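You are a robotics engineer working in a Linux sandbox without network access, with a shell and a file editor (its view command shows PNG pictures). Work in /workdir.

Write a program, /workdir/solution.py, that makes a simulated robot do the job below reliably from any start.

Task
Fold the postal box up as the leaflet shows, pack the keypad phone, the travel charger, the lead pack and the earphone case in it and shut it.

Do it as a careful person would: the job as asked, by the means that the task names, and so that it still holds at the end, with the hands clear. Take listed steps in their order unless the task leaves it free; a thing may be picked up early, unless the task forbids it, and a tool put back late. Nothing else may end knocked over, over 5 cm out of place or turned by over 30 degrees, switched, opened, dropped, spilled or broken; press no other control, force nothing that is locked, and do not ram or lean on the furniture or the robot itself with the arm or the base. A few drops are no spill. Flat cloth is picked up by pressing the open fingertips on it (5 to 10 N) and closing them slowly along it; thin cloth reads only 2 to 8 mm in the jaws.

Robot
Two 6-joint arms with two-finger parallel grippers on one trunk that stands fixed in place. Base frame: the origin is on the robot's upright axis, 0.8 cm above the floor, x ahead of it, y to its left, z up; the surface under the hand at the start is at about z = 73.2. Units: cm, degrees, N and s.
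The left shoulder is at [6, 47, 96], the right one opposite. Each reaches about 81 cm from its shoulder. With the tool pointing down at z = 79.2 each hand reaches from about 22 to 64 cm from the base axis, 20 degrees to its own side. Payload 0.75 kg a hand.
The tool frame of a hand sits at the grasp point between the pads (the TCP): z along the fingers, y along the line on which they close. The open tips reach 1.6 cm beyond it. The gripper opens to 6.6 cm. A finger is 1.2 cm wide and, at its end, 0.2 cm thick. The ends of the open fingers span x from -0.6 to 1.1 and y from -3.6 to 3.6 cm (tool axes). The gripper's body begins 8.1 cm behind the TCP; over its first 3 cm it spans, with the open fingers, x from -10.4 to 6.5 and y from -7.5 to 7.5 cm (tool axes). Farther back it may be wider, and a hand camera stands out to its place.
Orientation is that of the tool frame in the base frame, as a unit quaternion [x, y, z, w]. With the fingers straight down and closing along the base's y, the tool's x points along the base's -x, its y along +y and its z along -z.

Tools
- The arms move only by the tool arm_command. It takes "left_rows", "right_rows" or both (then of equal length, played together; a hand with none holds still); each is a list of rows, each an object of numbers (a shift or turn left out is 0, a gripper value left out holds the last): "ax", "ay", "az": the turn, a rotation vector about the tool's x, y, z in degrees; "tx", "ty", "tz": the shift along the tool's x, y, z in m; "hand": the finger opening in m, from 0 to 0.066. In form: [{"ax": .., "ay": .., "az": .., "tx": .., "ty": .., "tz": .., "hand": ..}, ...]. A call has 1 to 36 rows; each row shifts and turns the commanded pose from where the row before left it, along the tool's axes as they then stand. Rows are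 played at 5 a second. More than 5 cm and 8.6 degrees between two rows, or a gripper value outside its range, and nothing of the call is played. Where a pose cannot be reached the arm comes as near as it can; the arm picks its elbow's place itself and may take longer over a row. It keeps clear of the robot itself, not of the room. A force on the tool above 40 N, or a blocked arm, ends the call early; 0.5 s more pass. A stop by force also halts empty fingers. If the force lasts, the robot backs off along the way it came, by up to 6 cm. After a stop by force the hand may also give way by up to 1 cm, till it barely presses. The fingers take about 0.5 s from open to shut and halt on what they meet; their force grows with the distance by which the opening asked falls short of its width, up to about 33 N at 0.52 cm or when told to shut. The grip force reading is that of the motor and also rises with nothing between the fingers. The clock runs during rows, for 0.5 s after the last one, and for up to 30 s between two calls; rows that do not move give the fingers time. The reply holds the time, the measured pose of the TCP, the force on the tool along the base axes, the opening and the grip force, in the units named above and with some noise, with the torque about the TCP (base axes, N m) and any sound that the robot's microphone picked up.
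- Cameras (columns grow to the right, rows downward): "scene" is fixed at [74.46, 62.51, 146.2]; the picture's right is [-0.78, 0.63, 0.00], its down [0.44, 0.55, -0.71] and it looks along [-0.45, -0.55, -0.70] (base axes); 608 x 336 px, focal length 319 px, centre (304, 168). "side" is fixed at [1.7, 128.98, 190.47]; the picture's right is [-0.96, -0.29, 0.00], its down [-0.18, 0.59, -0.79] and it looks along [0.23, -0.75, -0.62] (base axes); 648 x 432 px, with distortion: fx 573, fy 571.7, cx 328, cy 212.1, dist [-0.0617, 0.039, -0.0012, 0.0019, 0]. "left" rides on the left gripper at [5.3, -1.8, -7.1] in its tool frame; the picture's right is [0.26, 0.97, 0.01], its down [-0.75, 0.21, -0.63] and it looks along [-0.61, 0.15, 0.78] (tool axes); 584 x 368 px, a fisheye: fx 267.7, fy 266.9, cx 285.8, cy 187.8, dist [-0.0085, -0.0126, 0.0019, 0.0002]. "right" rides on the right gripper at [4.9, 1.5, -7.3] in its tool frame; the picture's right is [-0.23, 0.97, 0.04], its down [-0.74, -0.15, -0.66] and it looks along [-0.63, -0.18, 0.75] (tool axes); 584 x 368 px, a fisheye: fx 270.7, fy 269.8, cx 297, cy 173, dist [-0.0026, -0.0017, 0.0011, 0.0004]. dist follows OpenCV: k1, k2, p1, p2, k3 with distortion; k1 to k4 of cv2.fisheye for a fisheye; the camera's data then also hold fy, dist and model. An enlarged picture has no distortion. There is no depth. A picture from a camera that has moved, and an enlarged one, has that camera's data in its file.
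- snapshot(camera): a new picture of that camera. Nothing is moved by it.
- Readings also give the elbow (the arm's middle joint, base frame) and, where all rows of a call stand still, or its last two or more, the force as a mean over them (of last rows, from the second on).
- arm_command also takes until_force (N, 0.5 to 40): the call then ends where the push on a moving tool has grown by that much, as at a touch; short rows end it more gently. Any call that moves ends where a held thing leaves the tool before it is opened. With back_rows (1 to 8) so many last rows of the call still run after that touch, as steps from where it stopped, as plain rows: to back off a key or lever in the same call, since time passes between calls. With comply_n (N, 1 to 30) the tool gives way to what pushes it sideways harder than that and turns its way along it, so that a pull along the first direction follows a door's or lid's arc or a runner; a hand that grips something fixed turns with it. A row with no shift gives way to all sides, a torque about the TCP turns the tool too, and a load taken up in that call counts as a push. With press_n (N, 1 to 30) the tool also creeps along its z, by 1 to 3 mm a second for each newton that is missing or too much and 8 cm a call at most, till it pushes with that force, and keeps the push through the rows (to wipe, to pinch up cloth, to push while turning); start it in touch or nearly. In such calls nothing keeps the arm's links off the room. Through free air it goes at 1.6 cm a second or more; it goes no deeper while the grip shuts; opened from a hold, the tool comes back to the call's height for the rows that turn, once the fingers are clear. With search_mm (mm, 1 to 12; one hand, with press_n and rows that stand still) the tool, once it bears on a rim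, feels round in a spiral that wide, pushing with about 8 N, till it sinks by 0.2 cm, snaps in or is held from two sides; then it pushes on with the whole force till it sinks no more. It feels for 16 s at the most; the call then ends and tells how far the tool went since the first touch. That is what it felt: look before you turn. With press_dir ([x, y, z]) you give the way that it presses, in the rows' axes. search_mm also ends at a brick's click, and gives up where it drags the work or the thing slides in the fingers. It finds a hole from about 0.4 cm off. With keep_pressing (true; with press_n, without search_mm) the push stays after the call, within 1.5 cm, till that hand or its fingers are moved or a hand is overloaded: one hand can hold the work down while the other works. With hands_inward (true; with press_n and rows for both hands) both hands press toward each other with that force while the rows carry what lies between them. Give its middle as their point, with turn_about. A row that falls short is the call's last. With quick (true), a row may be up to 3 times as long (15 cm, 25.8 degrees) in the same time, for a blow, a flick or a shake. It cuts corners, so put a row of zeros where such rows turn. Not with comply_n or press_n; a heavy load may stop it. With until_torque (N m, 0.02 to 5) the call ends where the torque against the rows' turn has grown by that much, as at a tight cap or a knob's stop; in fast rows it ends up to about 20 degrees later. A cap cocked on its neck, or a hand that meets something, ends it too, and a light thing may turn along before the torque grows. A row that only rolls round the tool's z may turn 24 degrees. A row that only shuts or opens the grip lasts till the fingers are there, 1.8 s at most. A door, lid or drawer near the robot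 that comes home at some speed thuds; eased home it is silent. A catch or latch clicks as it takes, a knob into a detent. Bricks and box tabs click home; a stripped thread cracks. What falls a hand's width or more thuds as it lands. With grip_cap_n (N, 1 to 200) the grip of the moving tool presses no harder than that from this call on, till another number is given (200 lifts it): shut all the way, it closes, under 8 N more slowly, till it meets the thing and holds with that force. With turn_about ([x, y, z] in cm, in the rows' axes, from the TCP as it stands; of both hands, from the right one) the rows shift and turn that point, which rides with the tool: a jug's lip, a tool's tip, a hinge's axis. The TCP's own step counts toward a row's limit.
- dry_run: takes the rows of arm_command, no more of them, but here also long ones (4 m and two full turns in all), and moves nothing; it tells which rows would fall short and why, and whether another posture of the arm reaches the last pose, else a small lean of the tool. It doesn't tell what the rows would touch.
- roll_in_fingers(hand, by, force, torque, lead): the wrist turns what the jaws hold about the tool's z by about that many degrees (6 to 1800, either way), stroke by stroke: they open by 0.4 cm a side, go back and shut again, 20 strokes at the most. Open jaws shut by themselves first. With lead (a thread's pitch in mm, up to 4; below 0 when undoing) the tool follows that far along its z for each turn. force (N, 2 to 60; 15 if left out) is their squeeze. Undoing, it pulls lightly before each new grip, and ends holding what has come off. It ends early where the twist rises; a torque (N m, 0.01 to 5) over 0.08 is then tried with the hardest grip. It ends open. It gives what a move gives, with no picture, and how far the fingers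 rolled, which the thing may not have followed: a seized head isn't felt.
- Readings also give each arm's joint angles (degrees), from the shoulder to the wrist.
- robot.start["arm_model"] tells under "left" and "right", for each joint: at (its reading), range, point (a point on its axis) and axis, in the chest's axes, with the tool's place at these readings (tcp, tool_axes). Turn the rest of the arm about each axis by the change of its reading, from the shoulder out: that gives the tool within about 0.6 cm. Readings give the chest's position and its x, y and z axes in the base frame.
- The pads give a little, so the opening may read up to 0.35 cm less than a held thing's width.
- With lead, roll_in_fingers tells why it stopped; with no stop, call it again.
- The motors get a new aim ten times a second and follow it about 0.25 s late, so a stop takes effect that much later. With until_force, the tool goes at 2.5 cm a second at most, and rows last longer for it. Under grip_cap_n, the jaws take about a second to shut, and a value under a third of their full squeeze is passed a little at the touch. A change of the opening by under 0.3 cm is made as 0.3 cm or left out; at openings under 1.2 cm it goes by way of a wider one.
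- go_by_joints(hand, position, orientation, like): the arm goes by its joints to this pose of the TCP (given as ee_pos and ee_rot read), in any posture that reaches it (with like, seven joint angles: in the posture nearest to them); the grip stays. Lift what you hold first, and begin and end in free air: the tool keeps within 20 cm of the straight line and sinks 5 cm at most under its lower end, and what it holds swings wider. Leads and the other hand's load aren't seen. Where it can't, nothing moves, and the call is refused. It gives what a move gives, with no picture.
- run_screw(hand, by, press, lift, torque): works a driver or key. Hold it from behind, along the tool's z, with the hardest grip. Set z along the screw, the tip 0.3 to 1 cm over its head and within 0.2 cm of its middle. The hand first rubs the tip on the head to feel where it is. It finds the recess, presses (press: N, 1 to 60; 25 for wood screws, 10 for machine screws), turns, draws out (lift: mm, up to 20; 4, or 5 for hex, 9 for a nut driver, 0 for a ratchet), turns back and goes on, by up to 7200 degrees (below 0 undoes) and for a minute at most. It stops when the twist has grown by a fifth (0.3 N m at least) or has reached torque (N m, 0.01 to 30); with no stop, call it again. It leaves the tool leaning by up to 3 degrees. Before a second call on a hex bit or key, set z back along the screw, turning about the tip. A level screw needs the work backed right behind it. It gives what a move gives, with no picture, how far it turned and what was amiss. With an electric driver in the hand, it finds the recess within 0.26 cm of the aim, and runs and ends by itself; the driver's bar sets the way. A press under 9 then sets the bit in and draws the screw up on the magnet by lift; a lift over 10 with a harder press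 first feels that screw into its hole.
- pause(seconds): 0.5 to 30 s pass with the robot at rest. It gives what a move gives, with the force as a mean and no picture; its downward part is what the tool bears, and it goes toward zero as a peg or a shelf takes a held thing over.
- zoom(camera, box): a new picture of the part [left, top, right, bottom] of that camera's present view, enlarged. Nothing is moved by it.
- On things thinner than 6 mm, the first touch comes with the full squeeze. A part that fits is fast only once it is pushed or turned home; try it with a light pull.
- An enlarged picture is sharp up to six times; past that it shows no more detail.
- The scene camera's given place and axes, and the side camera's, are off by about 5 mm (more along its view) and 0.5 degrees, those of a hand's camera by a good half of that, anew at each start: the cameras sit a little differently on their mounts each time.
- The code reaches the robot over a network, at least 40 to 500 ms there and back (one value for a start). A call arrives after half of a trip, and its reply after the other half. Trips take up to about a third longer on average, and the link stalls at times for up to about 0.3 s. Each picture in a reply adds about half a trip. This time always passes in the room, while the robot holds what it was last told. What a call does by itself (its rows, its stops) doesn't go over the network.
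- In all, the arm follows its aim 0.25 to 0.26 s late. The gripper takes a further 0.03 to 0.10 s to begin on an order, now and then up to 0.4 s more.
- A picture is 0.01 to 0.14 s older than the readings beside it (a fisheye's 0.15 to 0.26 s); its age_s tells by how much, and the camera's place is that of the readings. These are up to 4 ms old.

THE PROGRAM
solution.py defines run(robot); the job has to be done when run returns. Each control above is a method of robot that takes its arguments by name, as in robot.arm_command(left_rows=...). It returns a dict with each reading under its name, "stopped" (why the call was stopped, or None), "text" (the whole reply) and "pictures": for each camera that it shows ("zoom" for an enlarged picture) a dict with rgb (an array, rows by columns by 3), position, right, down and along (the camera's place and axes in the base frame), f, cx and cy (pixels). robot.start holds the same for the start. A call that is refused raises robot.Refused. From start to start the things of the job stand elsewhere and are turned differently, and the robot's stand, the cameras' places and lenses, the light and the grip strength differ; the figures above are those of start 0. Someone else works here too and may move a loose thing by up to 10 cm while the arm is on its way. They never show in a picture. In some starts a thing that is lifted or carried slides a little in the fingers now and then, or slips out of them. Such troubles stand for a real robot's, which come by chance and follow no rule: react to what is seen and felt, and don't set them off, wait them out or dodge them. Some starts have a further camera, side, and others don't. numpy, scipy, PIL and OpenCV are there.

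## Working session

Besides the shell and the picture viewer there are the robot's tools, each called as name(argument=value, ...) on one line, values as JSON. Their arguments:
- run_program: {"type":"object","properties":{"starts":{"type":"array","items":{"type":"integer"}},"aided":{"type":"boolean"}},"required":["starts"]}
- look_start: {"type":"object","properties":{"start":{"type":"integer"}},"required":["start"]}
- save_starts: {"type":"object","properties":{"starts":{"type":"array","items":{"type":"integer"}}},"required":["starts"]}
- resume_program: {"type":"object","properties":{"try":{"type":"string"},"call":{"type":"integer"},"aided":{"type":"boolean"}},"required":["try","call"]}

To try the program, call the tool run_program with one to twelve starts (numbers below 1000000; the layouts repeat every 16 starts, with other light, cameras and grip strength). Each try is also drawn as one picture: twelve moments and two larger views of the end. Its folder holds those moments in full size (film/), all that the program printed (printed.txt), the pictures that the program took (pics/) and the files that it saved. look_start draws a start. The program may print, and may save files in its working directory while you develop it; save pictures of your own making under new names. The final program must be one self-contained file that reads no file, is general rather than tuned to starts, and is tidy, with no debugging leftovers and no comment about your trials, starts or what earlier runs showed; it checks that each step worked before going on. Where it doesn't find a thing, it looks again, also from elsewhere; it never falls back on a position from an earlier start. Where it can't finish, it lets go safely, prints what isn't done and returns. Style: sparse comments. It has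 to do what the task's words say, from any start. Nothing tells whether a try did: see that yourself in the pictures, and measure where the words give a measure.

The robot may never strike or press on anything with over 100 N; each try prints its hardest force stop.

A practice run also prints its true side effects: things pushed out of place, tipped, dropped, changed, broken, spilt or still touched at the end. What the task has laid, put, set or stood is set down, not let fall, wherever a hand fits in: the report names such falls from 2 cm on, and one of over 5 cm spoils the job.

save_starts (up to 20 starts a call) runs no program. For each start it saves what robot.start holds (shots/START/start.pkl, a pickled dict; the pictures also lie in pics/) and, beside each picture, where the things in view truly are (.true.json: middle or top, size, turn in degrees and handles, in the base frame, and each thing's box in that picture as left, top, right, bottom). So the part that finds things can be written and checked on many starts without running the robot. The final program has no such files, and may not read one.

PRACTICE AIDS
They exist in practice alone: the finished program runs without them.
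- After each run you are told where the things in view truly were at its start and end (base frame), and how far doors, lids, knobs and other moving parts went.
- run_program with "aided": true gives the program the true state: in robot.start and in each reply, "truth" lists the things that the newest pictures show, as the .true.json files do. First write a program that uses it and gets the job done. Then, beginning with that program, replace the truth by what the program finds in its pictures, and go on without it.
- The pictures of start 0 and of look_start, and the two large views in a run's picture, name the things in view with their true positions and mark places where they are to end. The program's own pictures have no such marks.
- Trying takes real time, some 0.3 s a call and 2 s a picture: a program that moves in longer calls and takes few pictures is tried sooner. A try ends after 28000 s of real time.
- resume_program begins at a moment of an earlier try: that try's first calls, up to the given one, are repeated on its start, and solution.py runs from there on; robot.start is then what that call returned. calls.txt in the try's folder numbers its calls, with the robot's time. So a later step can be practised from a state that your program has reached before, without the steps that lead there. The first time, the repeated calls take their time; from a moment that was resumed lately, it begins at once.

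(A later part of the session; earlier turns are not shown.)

View /tmp/e1.png

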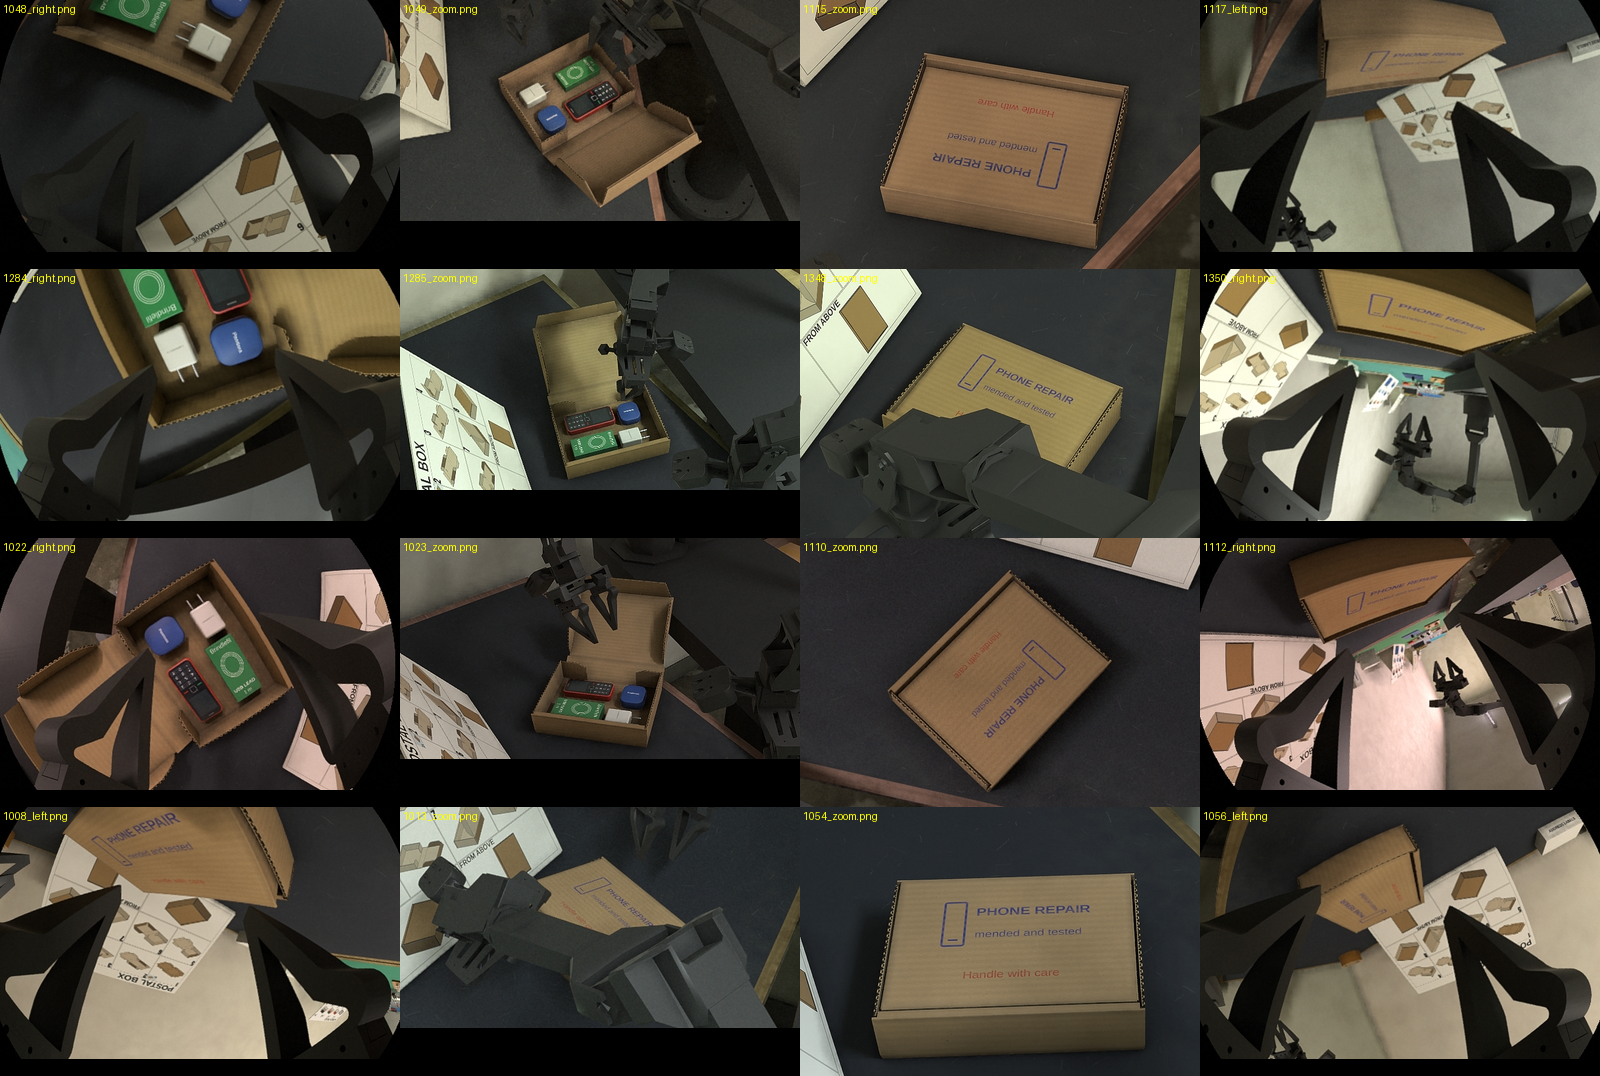

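View /tmp/e2.png

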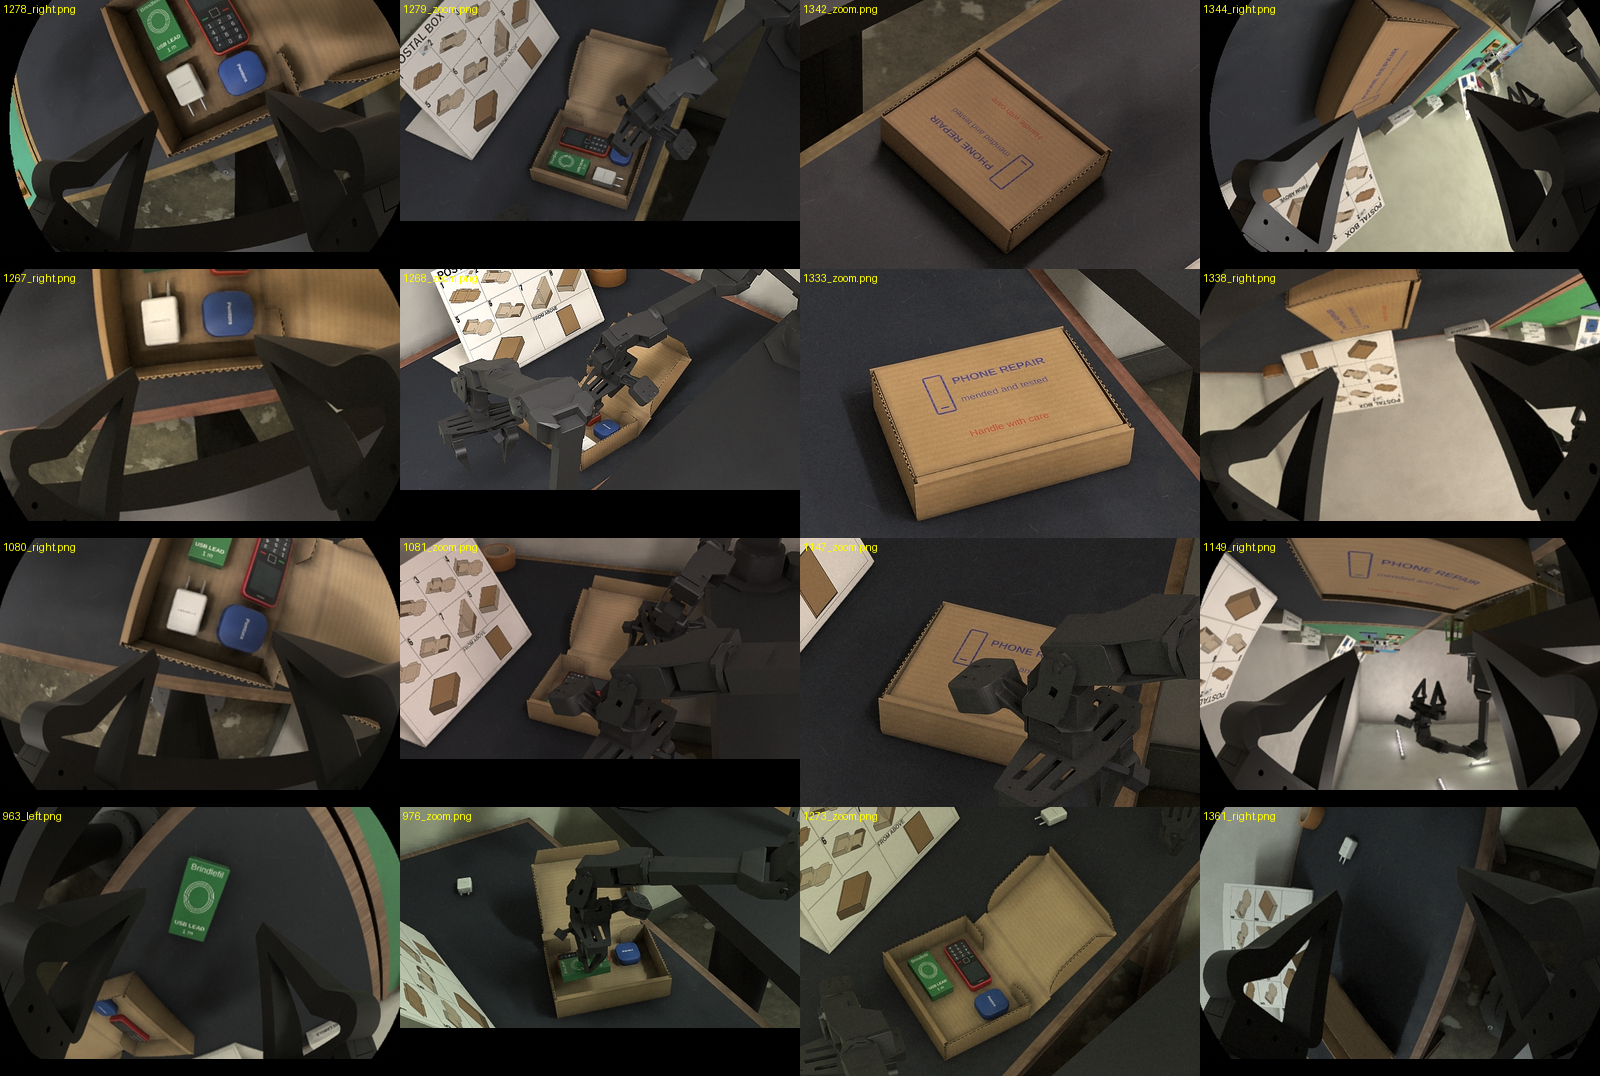

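View /workdir/runs/113_start130255/film.png

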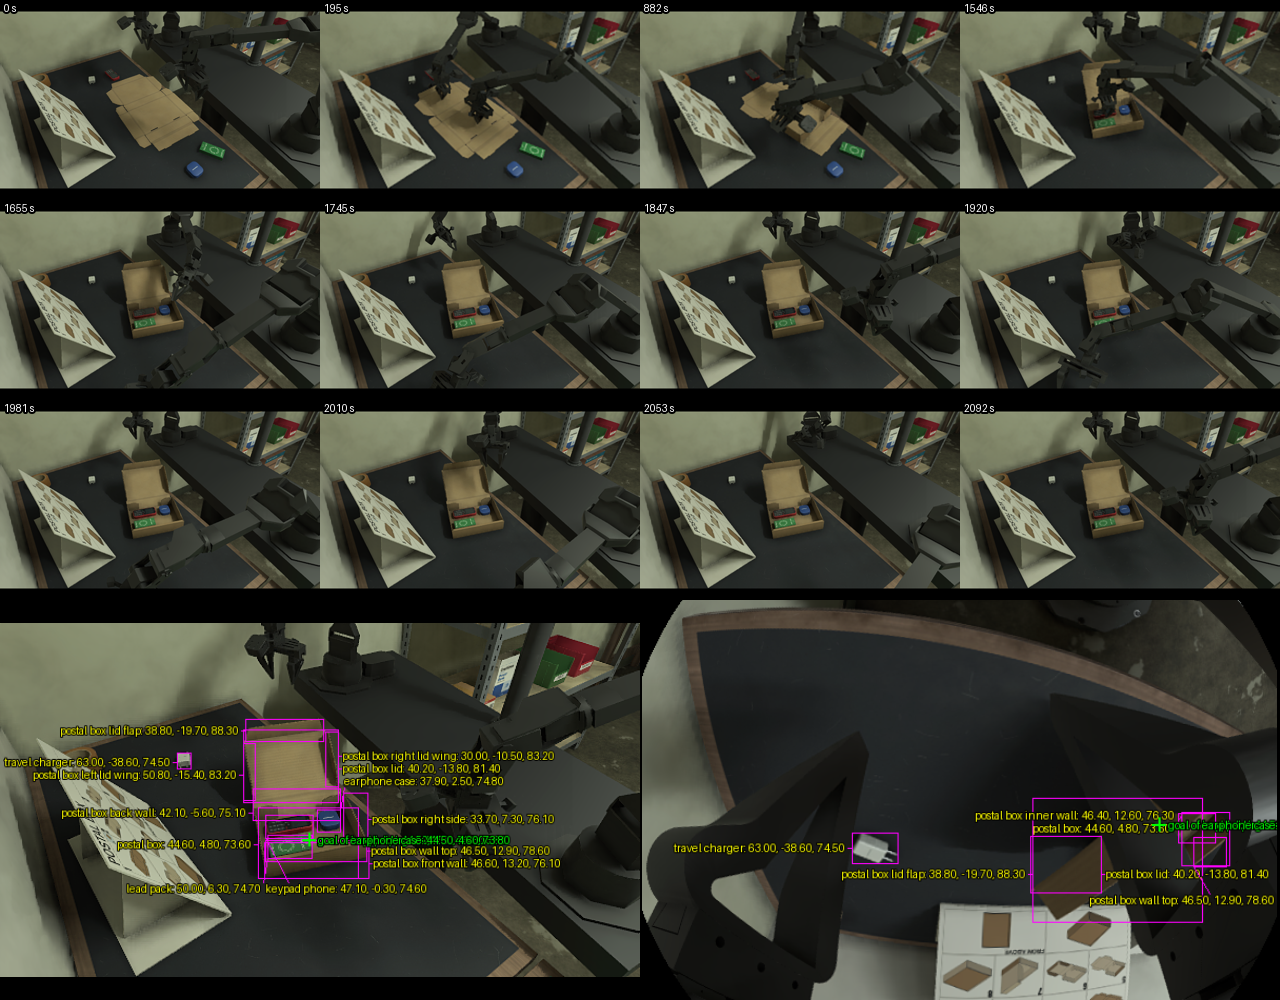

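```bash
cd /workdir && cat src/i_fold.py src/j_job.py
```

```text
class Folder(Handler):
    """Carries out the moves on the box."""

    def play(self, arm, stages, jaws=True, more=0, rest=0, step=0.7, angle=5.0):
        """Plays stages while the other hand takes up what the table's friction cannot; returns how far it trails."""
        place, holder = self.box.place, self.other(arm)
        poses = place @ [stage.pose for stage in stages]
        points = [apply(T, TIP_Z * Z) if stage.point is None else apply(place, stage.point) for stage, T in zip(stages, poses)]
        forces = np.array([stage.push + more * stage.way for stage in stages]) @ place[:3, :3].T
        tracks = {arm: self.track(arm, poses, wrench(forces, points - poses[:, :3, 3]),
                                  [stage.opening for stage in stages] if jaws else None, step, angle)}
        if holder.engaged:
            level = np.array([push[:3] * (1, 1, 0) for _, push, _ in tracks[arm]])
            shares = np.linspace(1, 0, 11)[:, None, None] * (1 - 2.5 / np.maximum(norm(level), 2.5))[:, None]
            pushes = wrench(holder.push[2] * Z - shares * level, TIP_Z * holder.goal[:3, 2]).swapaxes(0, 1)
            tracks[holder] = [(holder.aim, row[short_of(holder.MOST_GIVE, holder.give(holder.aim, row)[1]).argmin()], None)
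                              for row in pushes]
        self.send(tracks, rest)
        self.note(arm, stages[-1], more)
        return self.trailing(arm, points[-1])

    def trailing(self, arm, point):
        return (point - apply(arm.pose @ inv(arm.goal), point)) @ self.box.place[:3, :3]

    def drive(self, arm, stages, piece, stuck=4.0):
        """Plays stages piece by piece; what the hand trails by is made up partly by force and partly by way."""
        force = lead = 0
        for i in list(range(0, len(stages), piece)) + [-1, -1]:
            part = stages[i:][:piece]
            soft = arm.give(arm.aim, wrench(self.box.place[:3, :3] @ part[-1].way))[1]
            miss = self.play(arm, part, more=np.clip(force + lead / soft, -5, 14))
            lag = miss @ part[-1].way
            if part[-1] is stages[-1] and lag < 0.15 or norm(miss) > 2.5 and lag < 0 or lag > stuck:
                break
            share = 1 / (1 + 25 * soft ** 2)
            force, lead = force + 0.7 * lag * (1 - share) / soft, lead + 0.7 * lag * share
        return miss

    def prepare(self, move):
        """Finds a stance; where there is none, makes room and moves the box first."""
        p = self.stance(move)
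        for _ in range(3):
            p = self.stance(move, p) if p.fault > 0.3 else p
            if p.fault < 0.5:
                break
            target, better = self.place_for(move)
            if better.fault > p.fault - 0.3:
                break
            tips = [apply(target @ stage.pose, np.vstack(fingers(stage.opening))[::8]) for stage in move.stages(better)]
            self.clear(np.vstack(tips + [apply(blend(self.box.place, target, t), self.box.points()) for t in (0.3, 0.65, 1)]))
            self.carry(target)
            if move.item:
                move.item = self.locate(move.item.name)
            p = self.stance(move, better)
        if p.fault > 4:
            raise Failed('the hands find no room')
        return p

    def clear(self, taken):
        sights = self.overview()
        for name in ITEMS:
            if name not in self.packed:
                self.find_item(name, sights)
                if distance([self.items[name].solid], taken).min() < 1.2:
                    self.set_aside(name, [taken])

    def carry(self, target):
        for share, bow in ((1, 0), (1, 3), (0.5, 0), (0.5, 2), (0.25, 0)):
            goal, angles = blend(self.box.place, target, share), self.box.angles
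            if max(np.divide(gap(self.box.place, goal), (0.6, 2))) < 1:
                return
            moves = [Carry(self.box, name, goal, bow) for name in ('side+', 'side-', 'front') if angles[name] > 70]
            moves += [Drag(self.box, goal, bow)] * (angles['back'] < 5)
            move, p = min(((move, self.stance(move)) for move in moves), key=lambda pair: pair[1].score + 0.3 * bool(pair[0].hold))
            if p.fault < 1 / share:
                break
        (self.drag if move.hold else self.pull)(move, p)
        self.box.place = goal
        for arm in self.arms:
            self.withdraw(arm)
        self.look()

    def pull(self, move, p):
        self.park(self.other(p.arm))
        self.hover(p.arm, move.grip(p), 4.0)
        self.confirm()
        self.descend(p.arm, move.grip(p), 3.5)
        self.jaws(p.arm, 0)
        self.play(p.arm, move.stages(p, 8), False, step=1.2, angle=3)
        self.settle(p.arm, 0.3)
        self.jaws(p.arm, 4.0)

    def drag(self, move, p):
        spots, tracks = {p.arm: move.grip(p), self.other(p.arm): move.hold.pose(p)}, {}
        far, wide = gap(np.eye(4), move.lift)
        lifts = np.array([stage.lift for stage in move.stages(p, int(far + wide / 2) + 3)])
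        for arm, T in spots.items():
            self.press(arm, T, move.hold.force)
            poses = self.box.place @ lifts @ T
            ways = np.gradient(poses[:, :3, 3], axis=0)
            pushes = wrench(move.hold.force * (0.25 * ways / (norm(ways)[:, None] + 0.05) - Z))
            tracks[arm] = [(q, push, None) for q, push in zip(arm.joints(poses), pushes)]
        self.confirm()
        self.send(tracks)

    def confirm(self, within=2.0):
        """Looks whether the box is still in its place; a hand that has gone to look comes back."""
        before, waiting = self.box.place, [(arm, arm.goal, arm.asked) for arm in self.arms]
        sure = self.look()
        if gap(before, self.box.place)[0] > (within if sure else within / 3):
            raise Failed('the box has moved')
        for arm, T, opening in waiting:
            if gap(arm.goal, T)[0] > 1:
                self.travel(arm, T, opening)

    def lift(self, move, p):
        """Takes a flat panel up by friction, far enough for its edge to stay off the table."""
        arm = p.arm
        for thrust in move.thrust * np.roll([1, 1.25, 0.8, 1.4, 1], 3 * self.baffled):
            if not move.flat():
                return
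            self.descend(arm, move.beside(p).pose)
            flat = move.stage(p, {}, move.first_lean, 0, -6)
            down = 2 if arm.digs_in(-(self.box.place @ self.box.crease(move.name))[:3, 1]) else 6
            self.play(arm, [flat._replace(pose=shift(z=-0.4) @ move.beside(p).pose), move.stage(p, {}, move.first_lean, thrust, -down),
                            move.stage(p, {}, p.lean, thrust, -1)], step=0.3, angle=3)
            self.play(arm, [move.lifted(p, t * move.top, thrust) for t in (0.15, 0.4, 0.7, 1)], step=2, angle=8)
            self.play(arm, [move.lifted(p, 0.7 * move.top, 0.3 * thrust), move.beside(p)], step=0.4)
            self.look([group._replace(low=0, high=min(group.high, self.box.angles[group.names[0]] + 42)) for group in move.loose])
        raise Failed(f'the {move.name} does not come up')

    def begin(self, move):
        p = self.prepare(move)
        self.press(self.other(p.arm), move.hold.pose(p), move.hold.force)
        self.hover(p.arm, *move.stages(p)[0][:2])
        self.confirm()
        return p

    def swing(self, move):
        p = self.begin(move)
        self.lift(move, p)
        if move.beside(p).opening != p.arm.asked:
            self.withdraw(p.arm)
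            self.hover(p.arm, *move.beside(p)[:2])
        self.descend(p.arm, move.beside(p).pose)
        self.drive(p.arm, move.stroke(p), 4)
        return p

    def sweep(self, move):
        p = self.swing(move)
        self.box.angles.update({name: max(set_after(angle), self.box.angles[name]) for name, angle in move.bent(move.to).items()})
        self.play(p.arm, [move.swung(p, angle) for angle in np.linspace(move.to, move.edge()[1] - 15, 9)[1:]], step=1.5)
        self.withdraw(p.arm)

    def roll(self, move):
        p = self.swing(move)
        self.drive(p.arm, [move.rolled(p, t) for t in np.linspace(0, 4, 12)], 3)
        holder = self.other(p.arm)
        self.move(holder, holder.goal, 0.3 * holder.push)
        self.play(p.arm, [move.rolled(p, t) for t in np.linspace(4, 5, 6)])
        for force in (0, 10, 14, 18, 20):
            self.jaws(p.arm, 0, rest=3)
            if force and not self.heard:
                # The tabs stand over their slots; rocking the grip draws them down.
                self.play(p.arm, [move.rolled(p, 7)], False, force, angle=2)
            self.send({p.arm: [(p.arm.aim, FREE, p.arm.opening + wider) for wider in np.repeat((0.35, 0.7, 1.05), 3)]})
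            if self.heard or p.arm.opening > 3.7:
                break
            self.play(p.arm, [move.rolled(p, 6)], False)
        self.box.angles.update(LOCKED)
        self.play(p.arm, [move.rolled(p, 3.5)._replace(push=np.zeros(3))])
        self.withdraw(p.arm)

    def tuck(self, move):
        p = self.begin(move)
        stages = move.stroke(p)
        self.descend(p.arm, stages[0].pose)
        self.drive(p.arm, stages[1:], 5)
        self.play(p.arm, [move.stage(p, angle)._replace(push=np.zeros(3)) for angle in (140, 110, 80)], step=1.5)
        self.withdraw(p.arm)

    def put(self, move):
        if not self.in_reach(move.item):
            self.prepare(Fetch(move.item))
            self.set_aside(move.item.name, [])
            return
        p = self.prepare(move)
        self.transfer(p, move.item, self.box.place @ move.slot @ turn(Z, p.flip), True)

    def together(self, places, *stages):
        """Plays a stage for each hand, by where that hand takes the box to be; returns how far each trails."""
        tracks, points = {}, {}
        for (arm, place), stage in zip(places.items(), stages):
            T, points[arm] = place @ stage.pose, apply(place, stage.point)
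            tracks[arm] = self.track(arm, T, wrench(place[:3, :3] @ stage.push, points[arm] - T[:3, 3]), stage.opening, 0.4, 2.5)
        self.send(tracks)
        self.note(arm, stages[-1])
        return {arm: self.trailing(arm, point) for arm, point in points.items()}

    def bring_lid(self, move, p):
        """The box slides against the front hand meanwhile; returns where each hand has felt it."""
        rear, front = p.arm, self.other(p.arm)
        self.hover(front, Guide.pose(p), 0)
        front.engaged = True
        self.hover(rear, *move.beside(p)[:2])
        self.confirm()
        self.descend(front, Guide.pose(p))
        self.descend(rear, move.beside(p).pose)
        miss = self.drive(rear, move.stroke(p), 4)
        if miss[2] < -1:
            raise Failed('the wings do not go in')
        self.box.angles.update(move.bent(move.to))
        touched = apply(inv(self.box.place) @ front.pose, TIP_Z * Z)[1] + WALL_Y + HALF
        places = {rear: self.box.place @ shift(y=-miss[1]), front: self.box.place @ shift(y=touched)}
        self.together({rear: places[rear]}, move.behind(p, 0.5, 1.5))
        self.withdraw(front)
        self.confirm(1.5)
        return places

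    def lead_flap(self, move, p, places):
        front, lid = self.other(p.arm), max(move.to - 90, 68)

        def pinch(*how):
            stage = move.pinch(p, *how)
            return self.together(places, move.behind(p, max(stage.push[1], 0) + 0.8), stage)[front]

        def goes_in(most):
            for flap in (72, 90, most):
                if pinch(lid, flap, 3, 0.8)[1] > 0.9:
                    raise Failed('the flap is caught')
                self.settle(front, 0.25, 1)
            for arm in places:
                self.settle(arm, tries=1)
            return pinch(80, most)[2] > -0.9

        astride = move.pinch(p, lid, 55)
        self.hover(front, *astride[:2])
        self.descend(front, inv(self.box.place) @ places[front] @ astride.pose, 3)
        if lid < 80 and not any(goes_in(most) for most in (99, 108, 117)):
            raise Failed('the flap does not go in')
        for how in ((83, 70, 1.8, 2), (84, 40, 2.5, 2), (88, 35, 3.5, 3), (91, 35, 3.5, 5), (89, 35, 3.5, 0))[lid >= 80:]:
            pinch(*how)
        self.box.angles.update(SHUT)

    def shut(self, move):
        self.box.angles['flap'] = min(self.box.angles['flap'], 70)
        p = self.prepare(move)
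        front = self.other(p.arm)
        try:
            self.lead_flap(move, p, self.bring_lid(move, p))
        finally:
            # A lid that does not hold gets the room and the time to show it.
            if front.engaged:
                self.withdraw(front)
                self.move(front, self.box.place @ Guide.pose(p, -13, 13, 25, front.asked))
            self.clear_hands()
            self.robot.pause(seconds=10)


ON_BASE, ON_LID = Press((-7, 0, 7), (-6, 0, 6)), Press((-7, 0, 7), (16, 21.7, 27))
WALLS, WINGS = ['side+', 'side-'], ['wing+', 'wing-']
EARS = [end + ' ear' + tag for end in ('front', 'back') for tag in '+-']


class Job(Folder):
    """The leaflet's steps, each repeated till the pictures show it done."""

    doubtful = ()

    def find_box_again(self):
        self.follow(self.overview(), slice(None), 30)
        self.look(self.doubtful)

    def attempt(self, work, move):
        self.doubtful = move.loose
        try:
            work(move)
            self.baffled = False
        except Failed as trouble:
            self.baffled = True
            print('trying again:', trouble)
        self.release()
        self.look(move.loose)

    def fold(self, names, least, work, plan):
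        """Works on creases, the handiest first; plan makes the move from a crease's name and its tries so far."""
        tries = dict.fromkeys(names, 0)
        while True:
            due = [name for name in names if self.box.angles[name] < least - 1.5 * tries[name]]
            if not due:
                return
            name = min(due, key=lambda name: self.stance(plan(name, 0)).score) if due[1:] else due[0]
            if tries[name] == 5:
                raise Failed(f'the {name} does not stay folded')
            self.attempt(work, plan(name, tries[name]))
            tries[name] += 1

    def raise_sides(self):
        self.fold(WALLS, 87, self.sweep, lambda name, tries: Sweep(self.box, name, ON_BASE, 171 + 2 * tries))

    def turn_in_ears(self):
        self.fold(EARS, 86, self.tuck, lambda name, tries: Tuck(self.box, name, ON_BASE, 169 + 2 * tries))
        self.fold(WALLS, 87, self.sweep, lambda name, tries: Sweep(self.box, name, ON_BASE, 97 + 18 * tries))

    def repeat(self, done, work, plan, trouble):
        tries = 0
        while not done():
            if tries == 3:
                raise Failed(trouble)
            self.attempt(work, plan())
            tries += 1

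    def roll_front_wall(self):
        self.repeat(lambda: self.heard and self.box.angles['front'] > 82, self.roll, lambda: Roll(self.box, ON_BASE),
                    'the front wall does not lock')
        self.box.angles.update(LOCKED)

    def fold_lid_edges(self):
        self.fold(WINGS, 89, self.sweep, lambda name, tries: Sweep(self.box, name, ON_LID, 172 + 2 * tries))
        self.fold(['flap'], 55, self.sweep, lambda name, tries: Sweep(self.box, name, Press((-7, 0, 7), (17.5, 20, 24)), 122 + 6 * tries))

    def raise_back_wall(self):
        self.fold(['back'], 20, self.sweep, lambda name, tries: Lid(self.box, Press((-7, 0, 7), (-5, 0, 4), 15), 106))

    @staticmethod
    def slot(item):
        """Two rows, with room for the fingers beside each thing."""
        long, wide = item.size[:2] / 2
        x, y, yaw = {'earphone case': (8.4 - wide, 3.7, 90), 'keypad phone': (long - 9.4, 6.8 - wide, 0),
                     'lead pack': (long - 9.2, wide - 5.2, 0), 'travel charger': (5.2, wide - 5.1, 0)}[item.name]
        return shift(x, y, HALF) @ turn(Z, yaw)

    def check_packed(self, name):
        try:
            item = self.locate(name)
        except Failed:
            # The box may have come to hide it.
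            self.prepare(Fetch(self.items[name]))
            item = self.locate(name)
        corners = apply(inv(self.box.place), item.corners(-0.4))
        self.packed.pop(name, None)
        if (outside_by(rectangle(-10.6, 10.6, -7.5, 8), corners) < 0).all():
            self.packed[name] = inv(self.box.place) @ item.place
        return name in self.packed

    def pack(self):
        for name in ('earphone case', 'keypad phone', 'lead pack', 'travel charger') * 2:
            tries = 0
            while not self.check_packed(name) and tries < 4:
                self.attempt(self.put, Put(self.items[name], self.slot(self.items[name])))
                tries += 1
        if len(self.packed) < len(ITEMS):
            raise Failed('not in the box: ' + ', '.join(set(ITEMS) - set(self.packed)))

    def is_shut(self):
        """Seen from low down, a lid that stood ajar would show against the table beyond the box."""
        def beyond(camera):
            return ajar[~blocked([body], camera[:3, 3], unit(ajar - camera[:3, 3]), 999)]

        angles, body = self.box.angles, prism(rectangle(-11.6, 11.6, -9.1, 9.1), -1, 5.35) @ inv(self.box.place)
        if angles['back'] + angles['lid'] < 155 or self.surprises(self.close_ups(), SHUT) > 22:
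            return False
        ajar = apply(self.box.place, block(np.linspace(-10.2, 10.2, 21), (-6.8, -6, -5, -4), [6.1]))
        options = [(arm, q) for arm in self.arms for q in self.viewpoints(arm, ajar.mean(0), 24, 36, 76)]
        for arm, q in sorted(options, key=lambda option: -len(beyond(option[0].camera_pose(option[1]))))[:10:2]:
            sight = self.look_from(arm, q)
            pts = beyond(sight.T)
            if len(pts) and (sight.sees(pts, [PLATFORM]) & (sample(sight.card, sight.pixels(pts)) < 0.3)).mean() > 0.6:
                angles.update(SHUT)
                return True
        angles['lid'] = min(angles['lid'], 84)
        return False

    def shut_lid(self):
        self.look(self.sway(14))
        self.repeat(self.is_shut, self.shut, lambda: Shut(self.box), 'the lid does not stay shut')


def run(robot):
    job = Job(robot)
    steps = [job.survey, job.raise_sides, job.turn_in_ears, job.roll_front_wall, job.fold_lid_edges, job.raise_back_wall,
             job.pack, job.shut_lid]
    for _ in range(4):
        try:
            while steps:
                steps[0]()
                steps.pop(0)
            return
        except (Failed, robot.Refused, ValueError) as trouble:
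            print(trouble)
            if steps[0] not in (job.survey, job.find_box_again):
                steps.insert(0, job.find_box_again)
        finally:
            job.clear_hands()
    print('not done:', ', '.join(step.__name__.replace('_', ' ') for step in steps))
```

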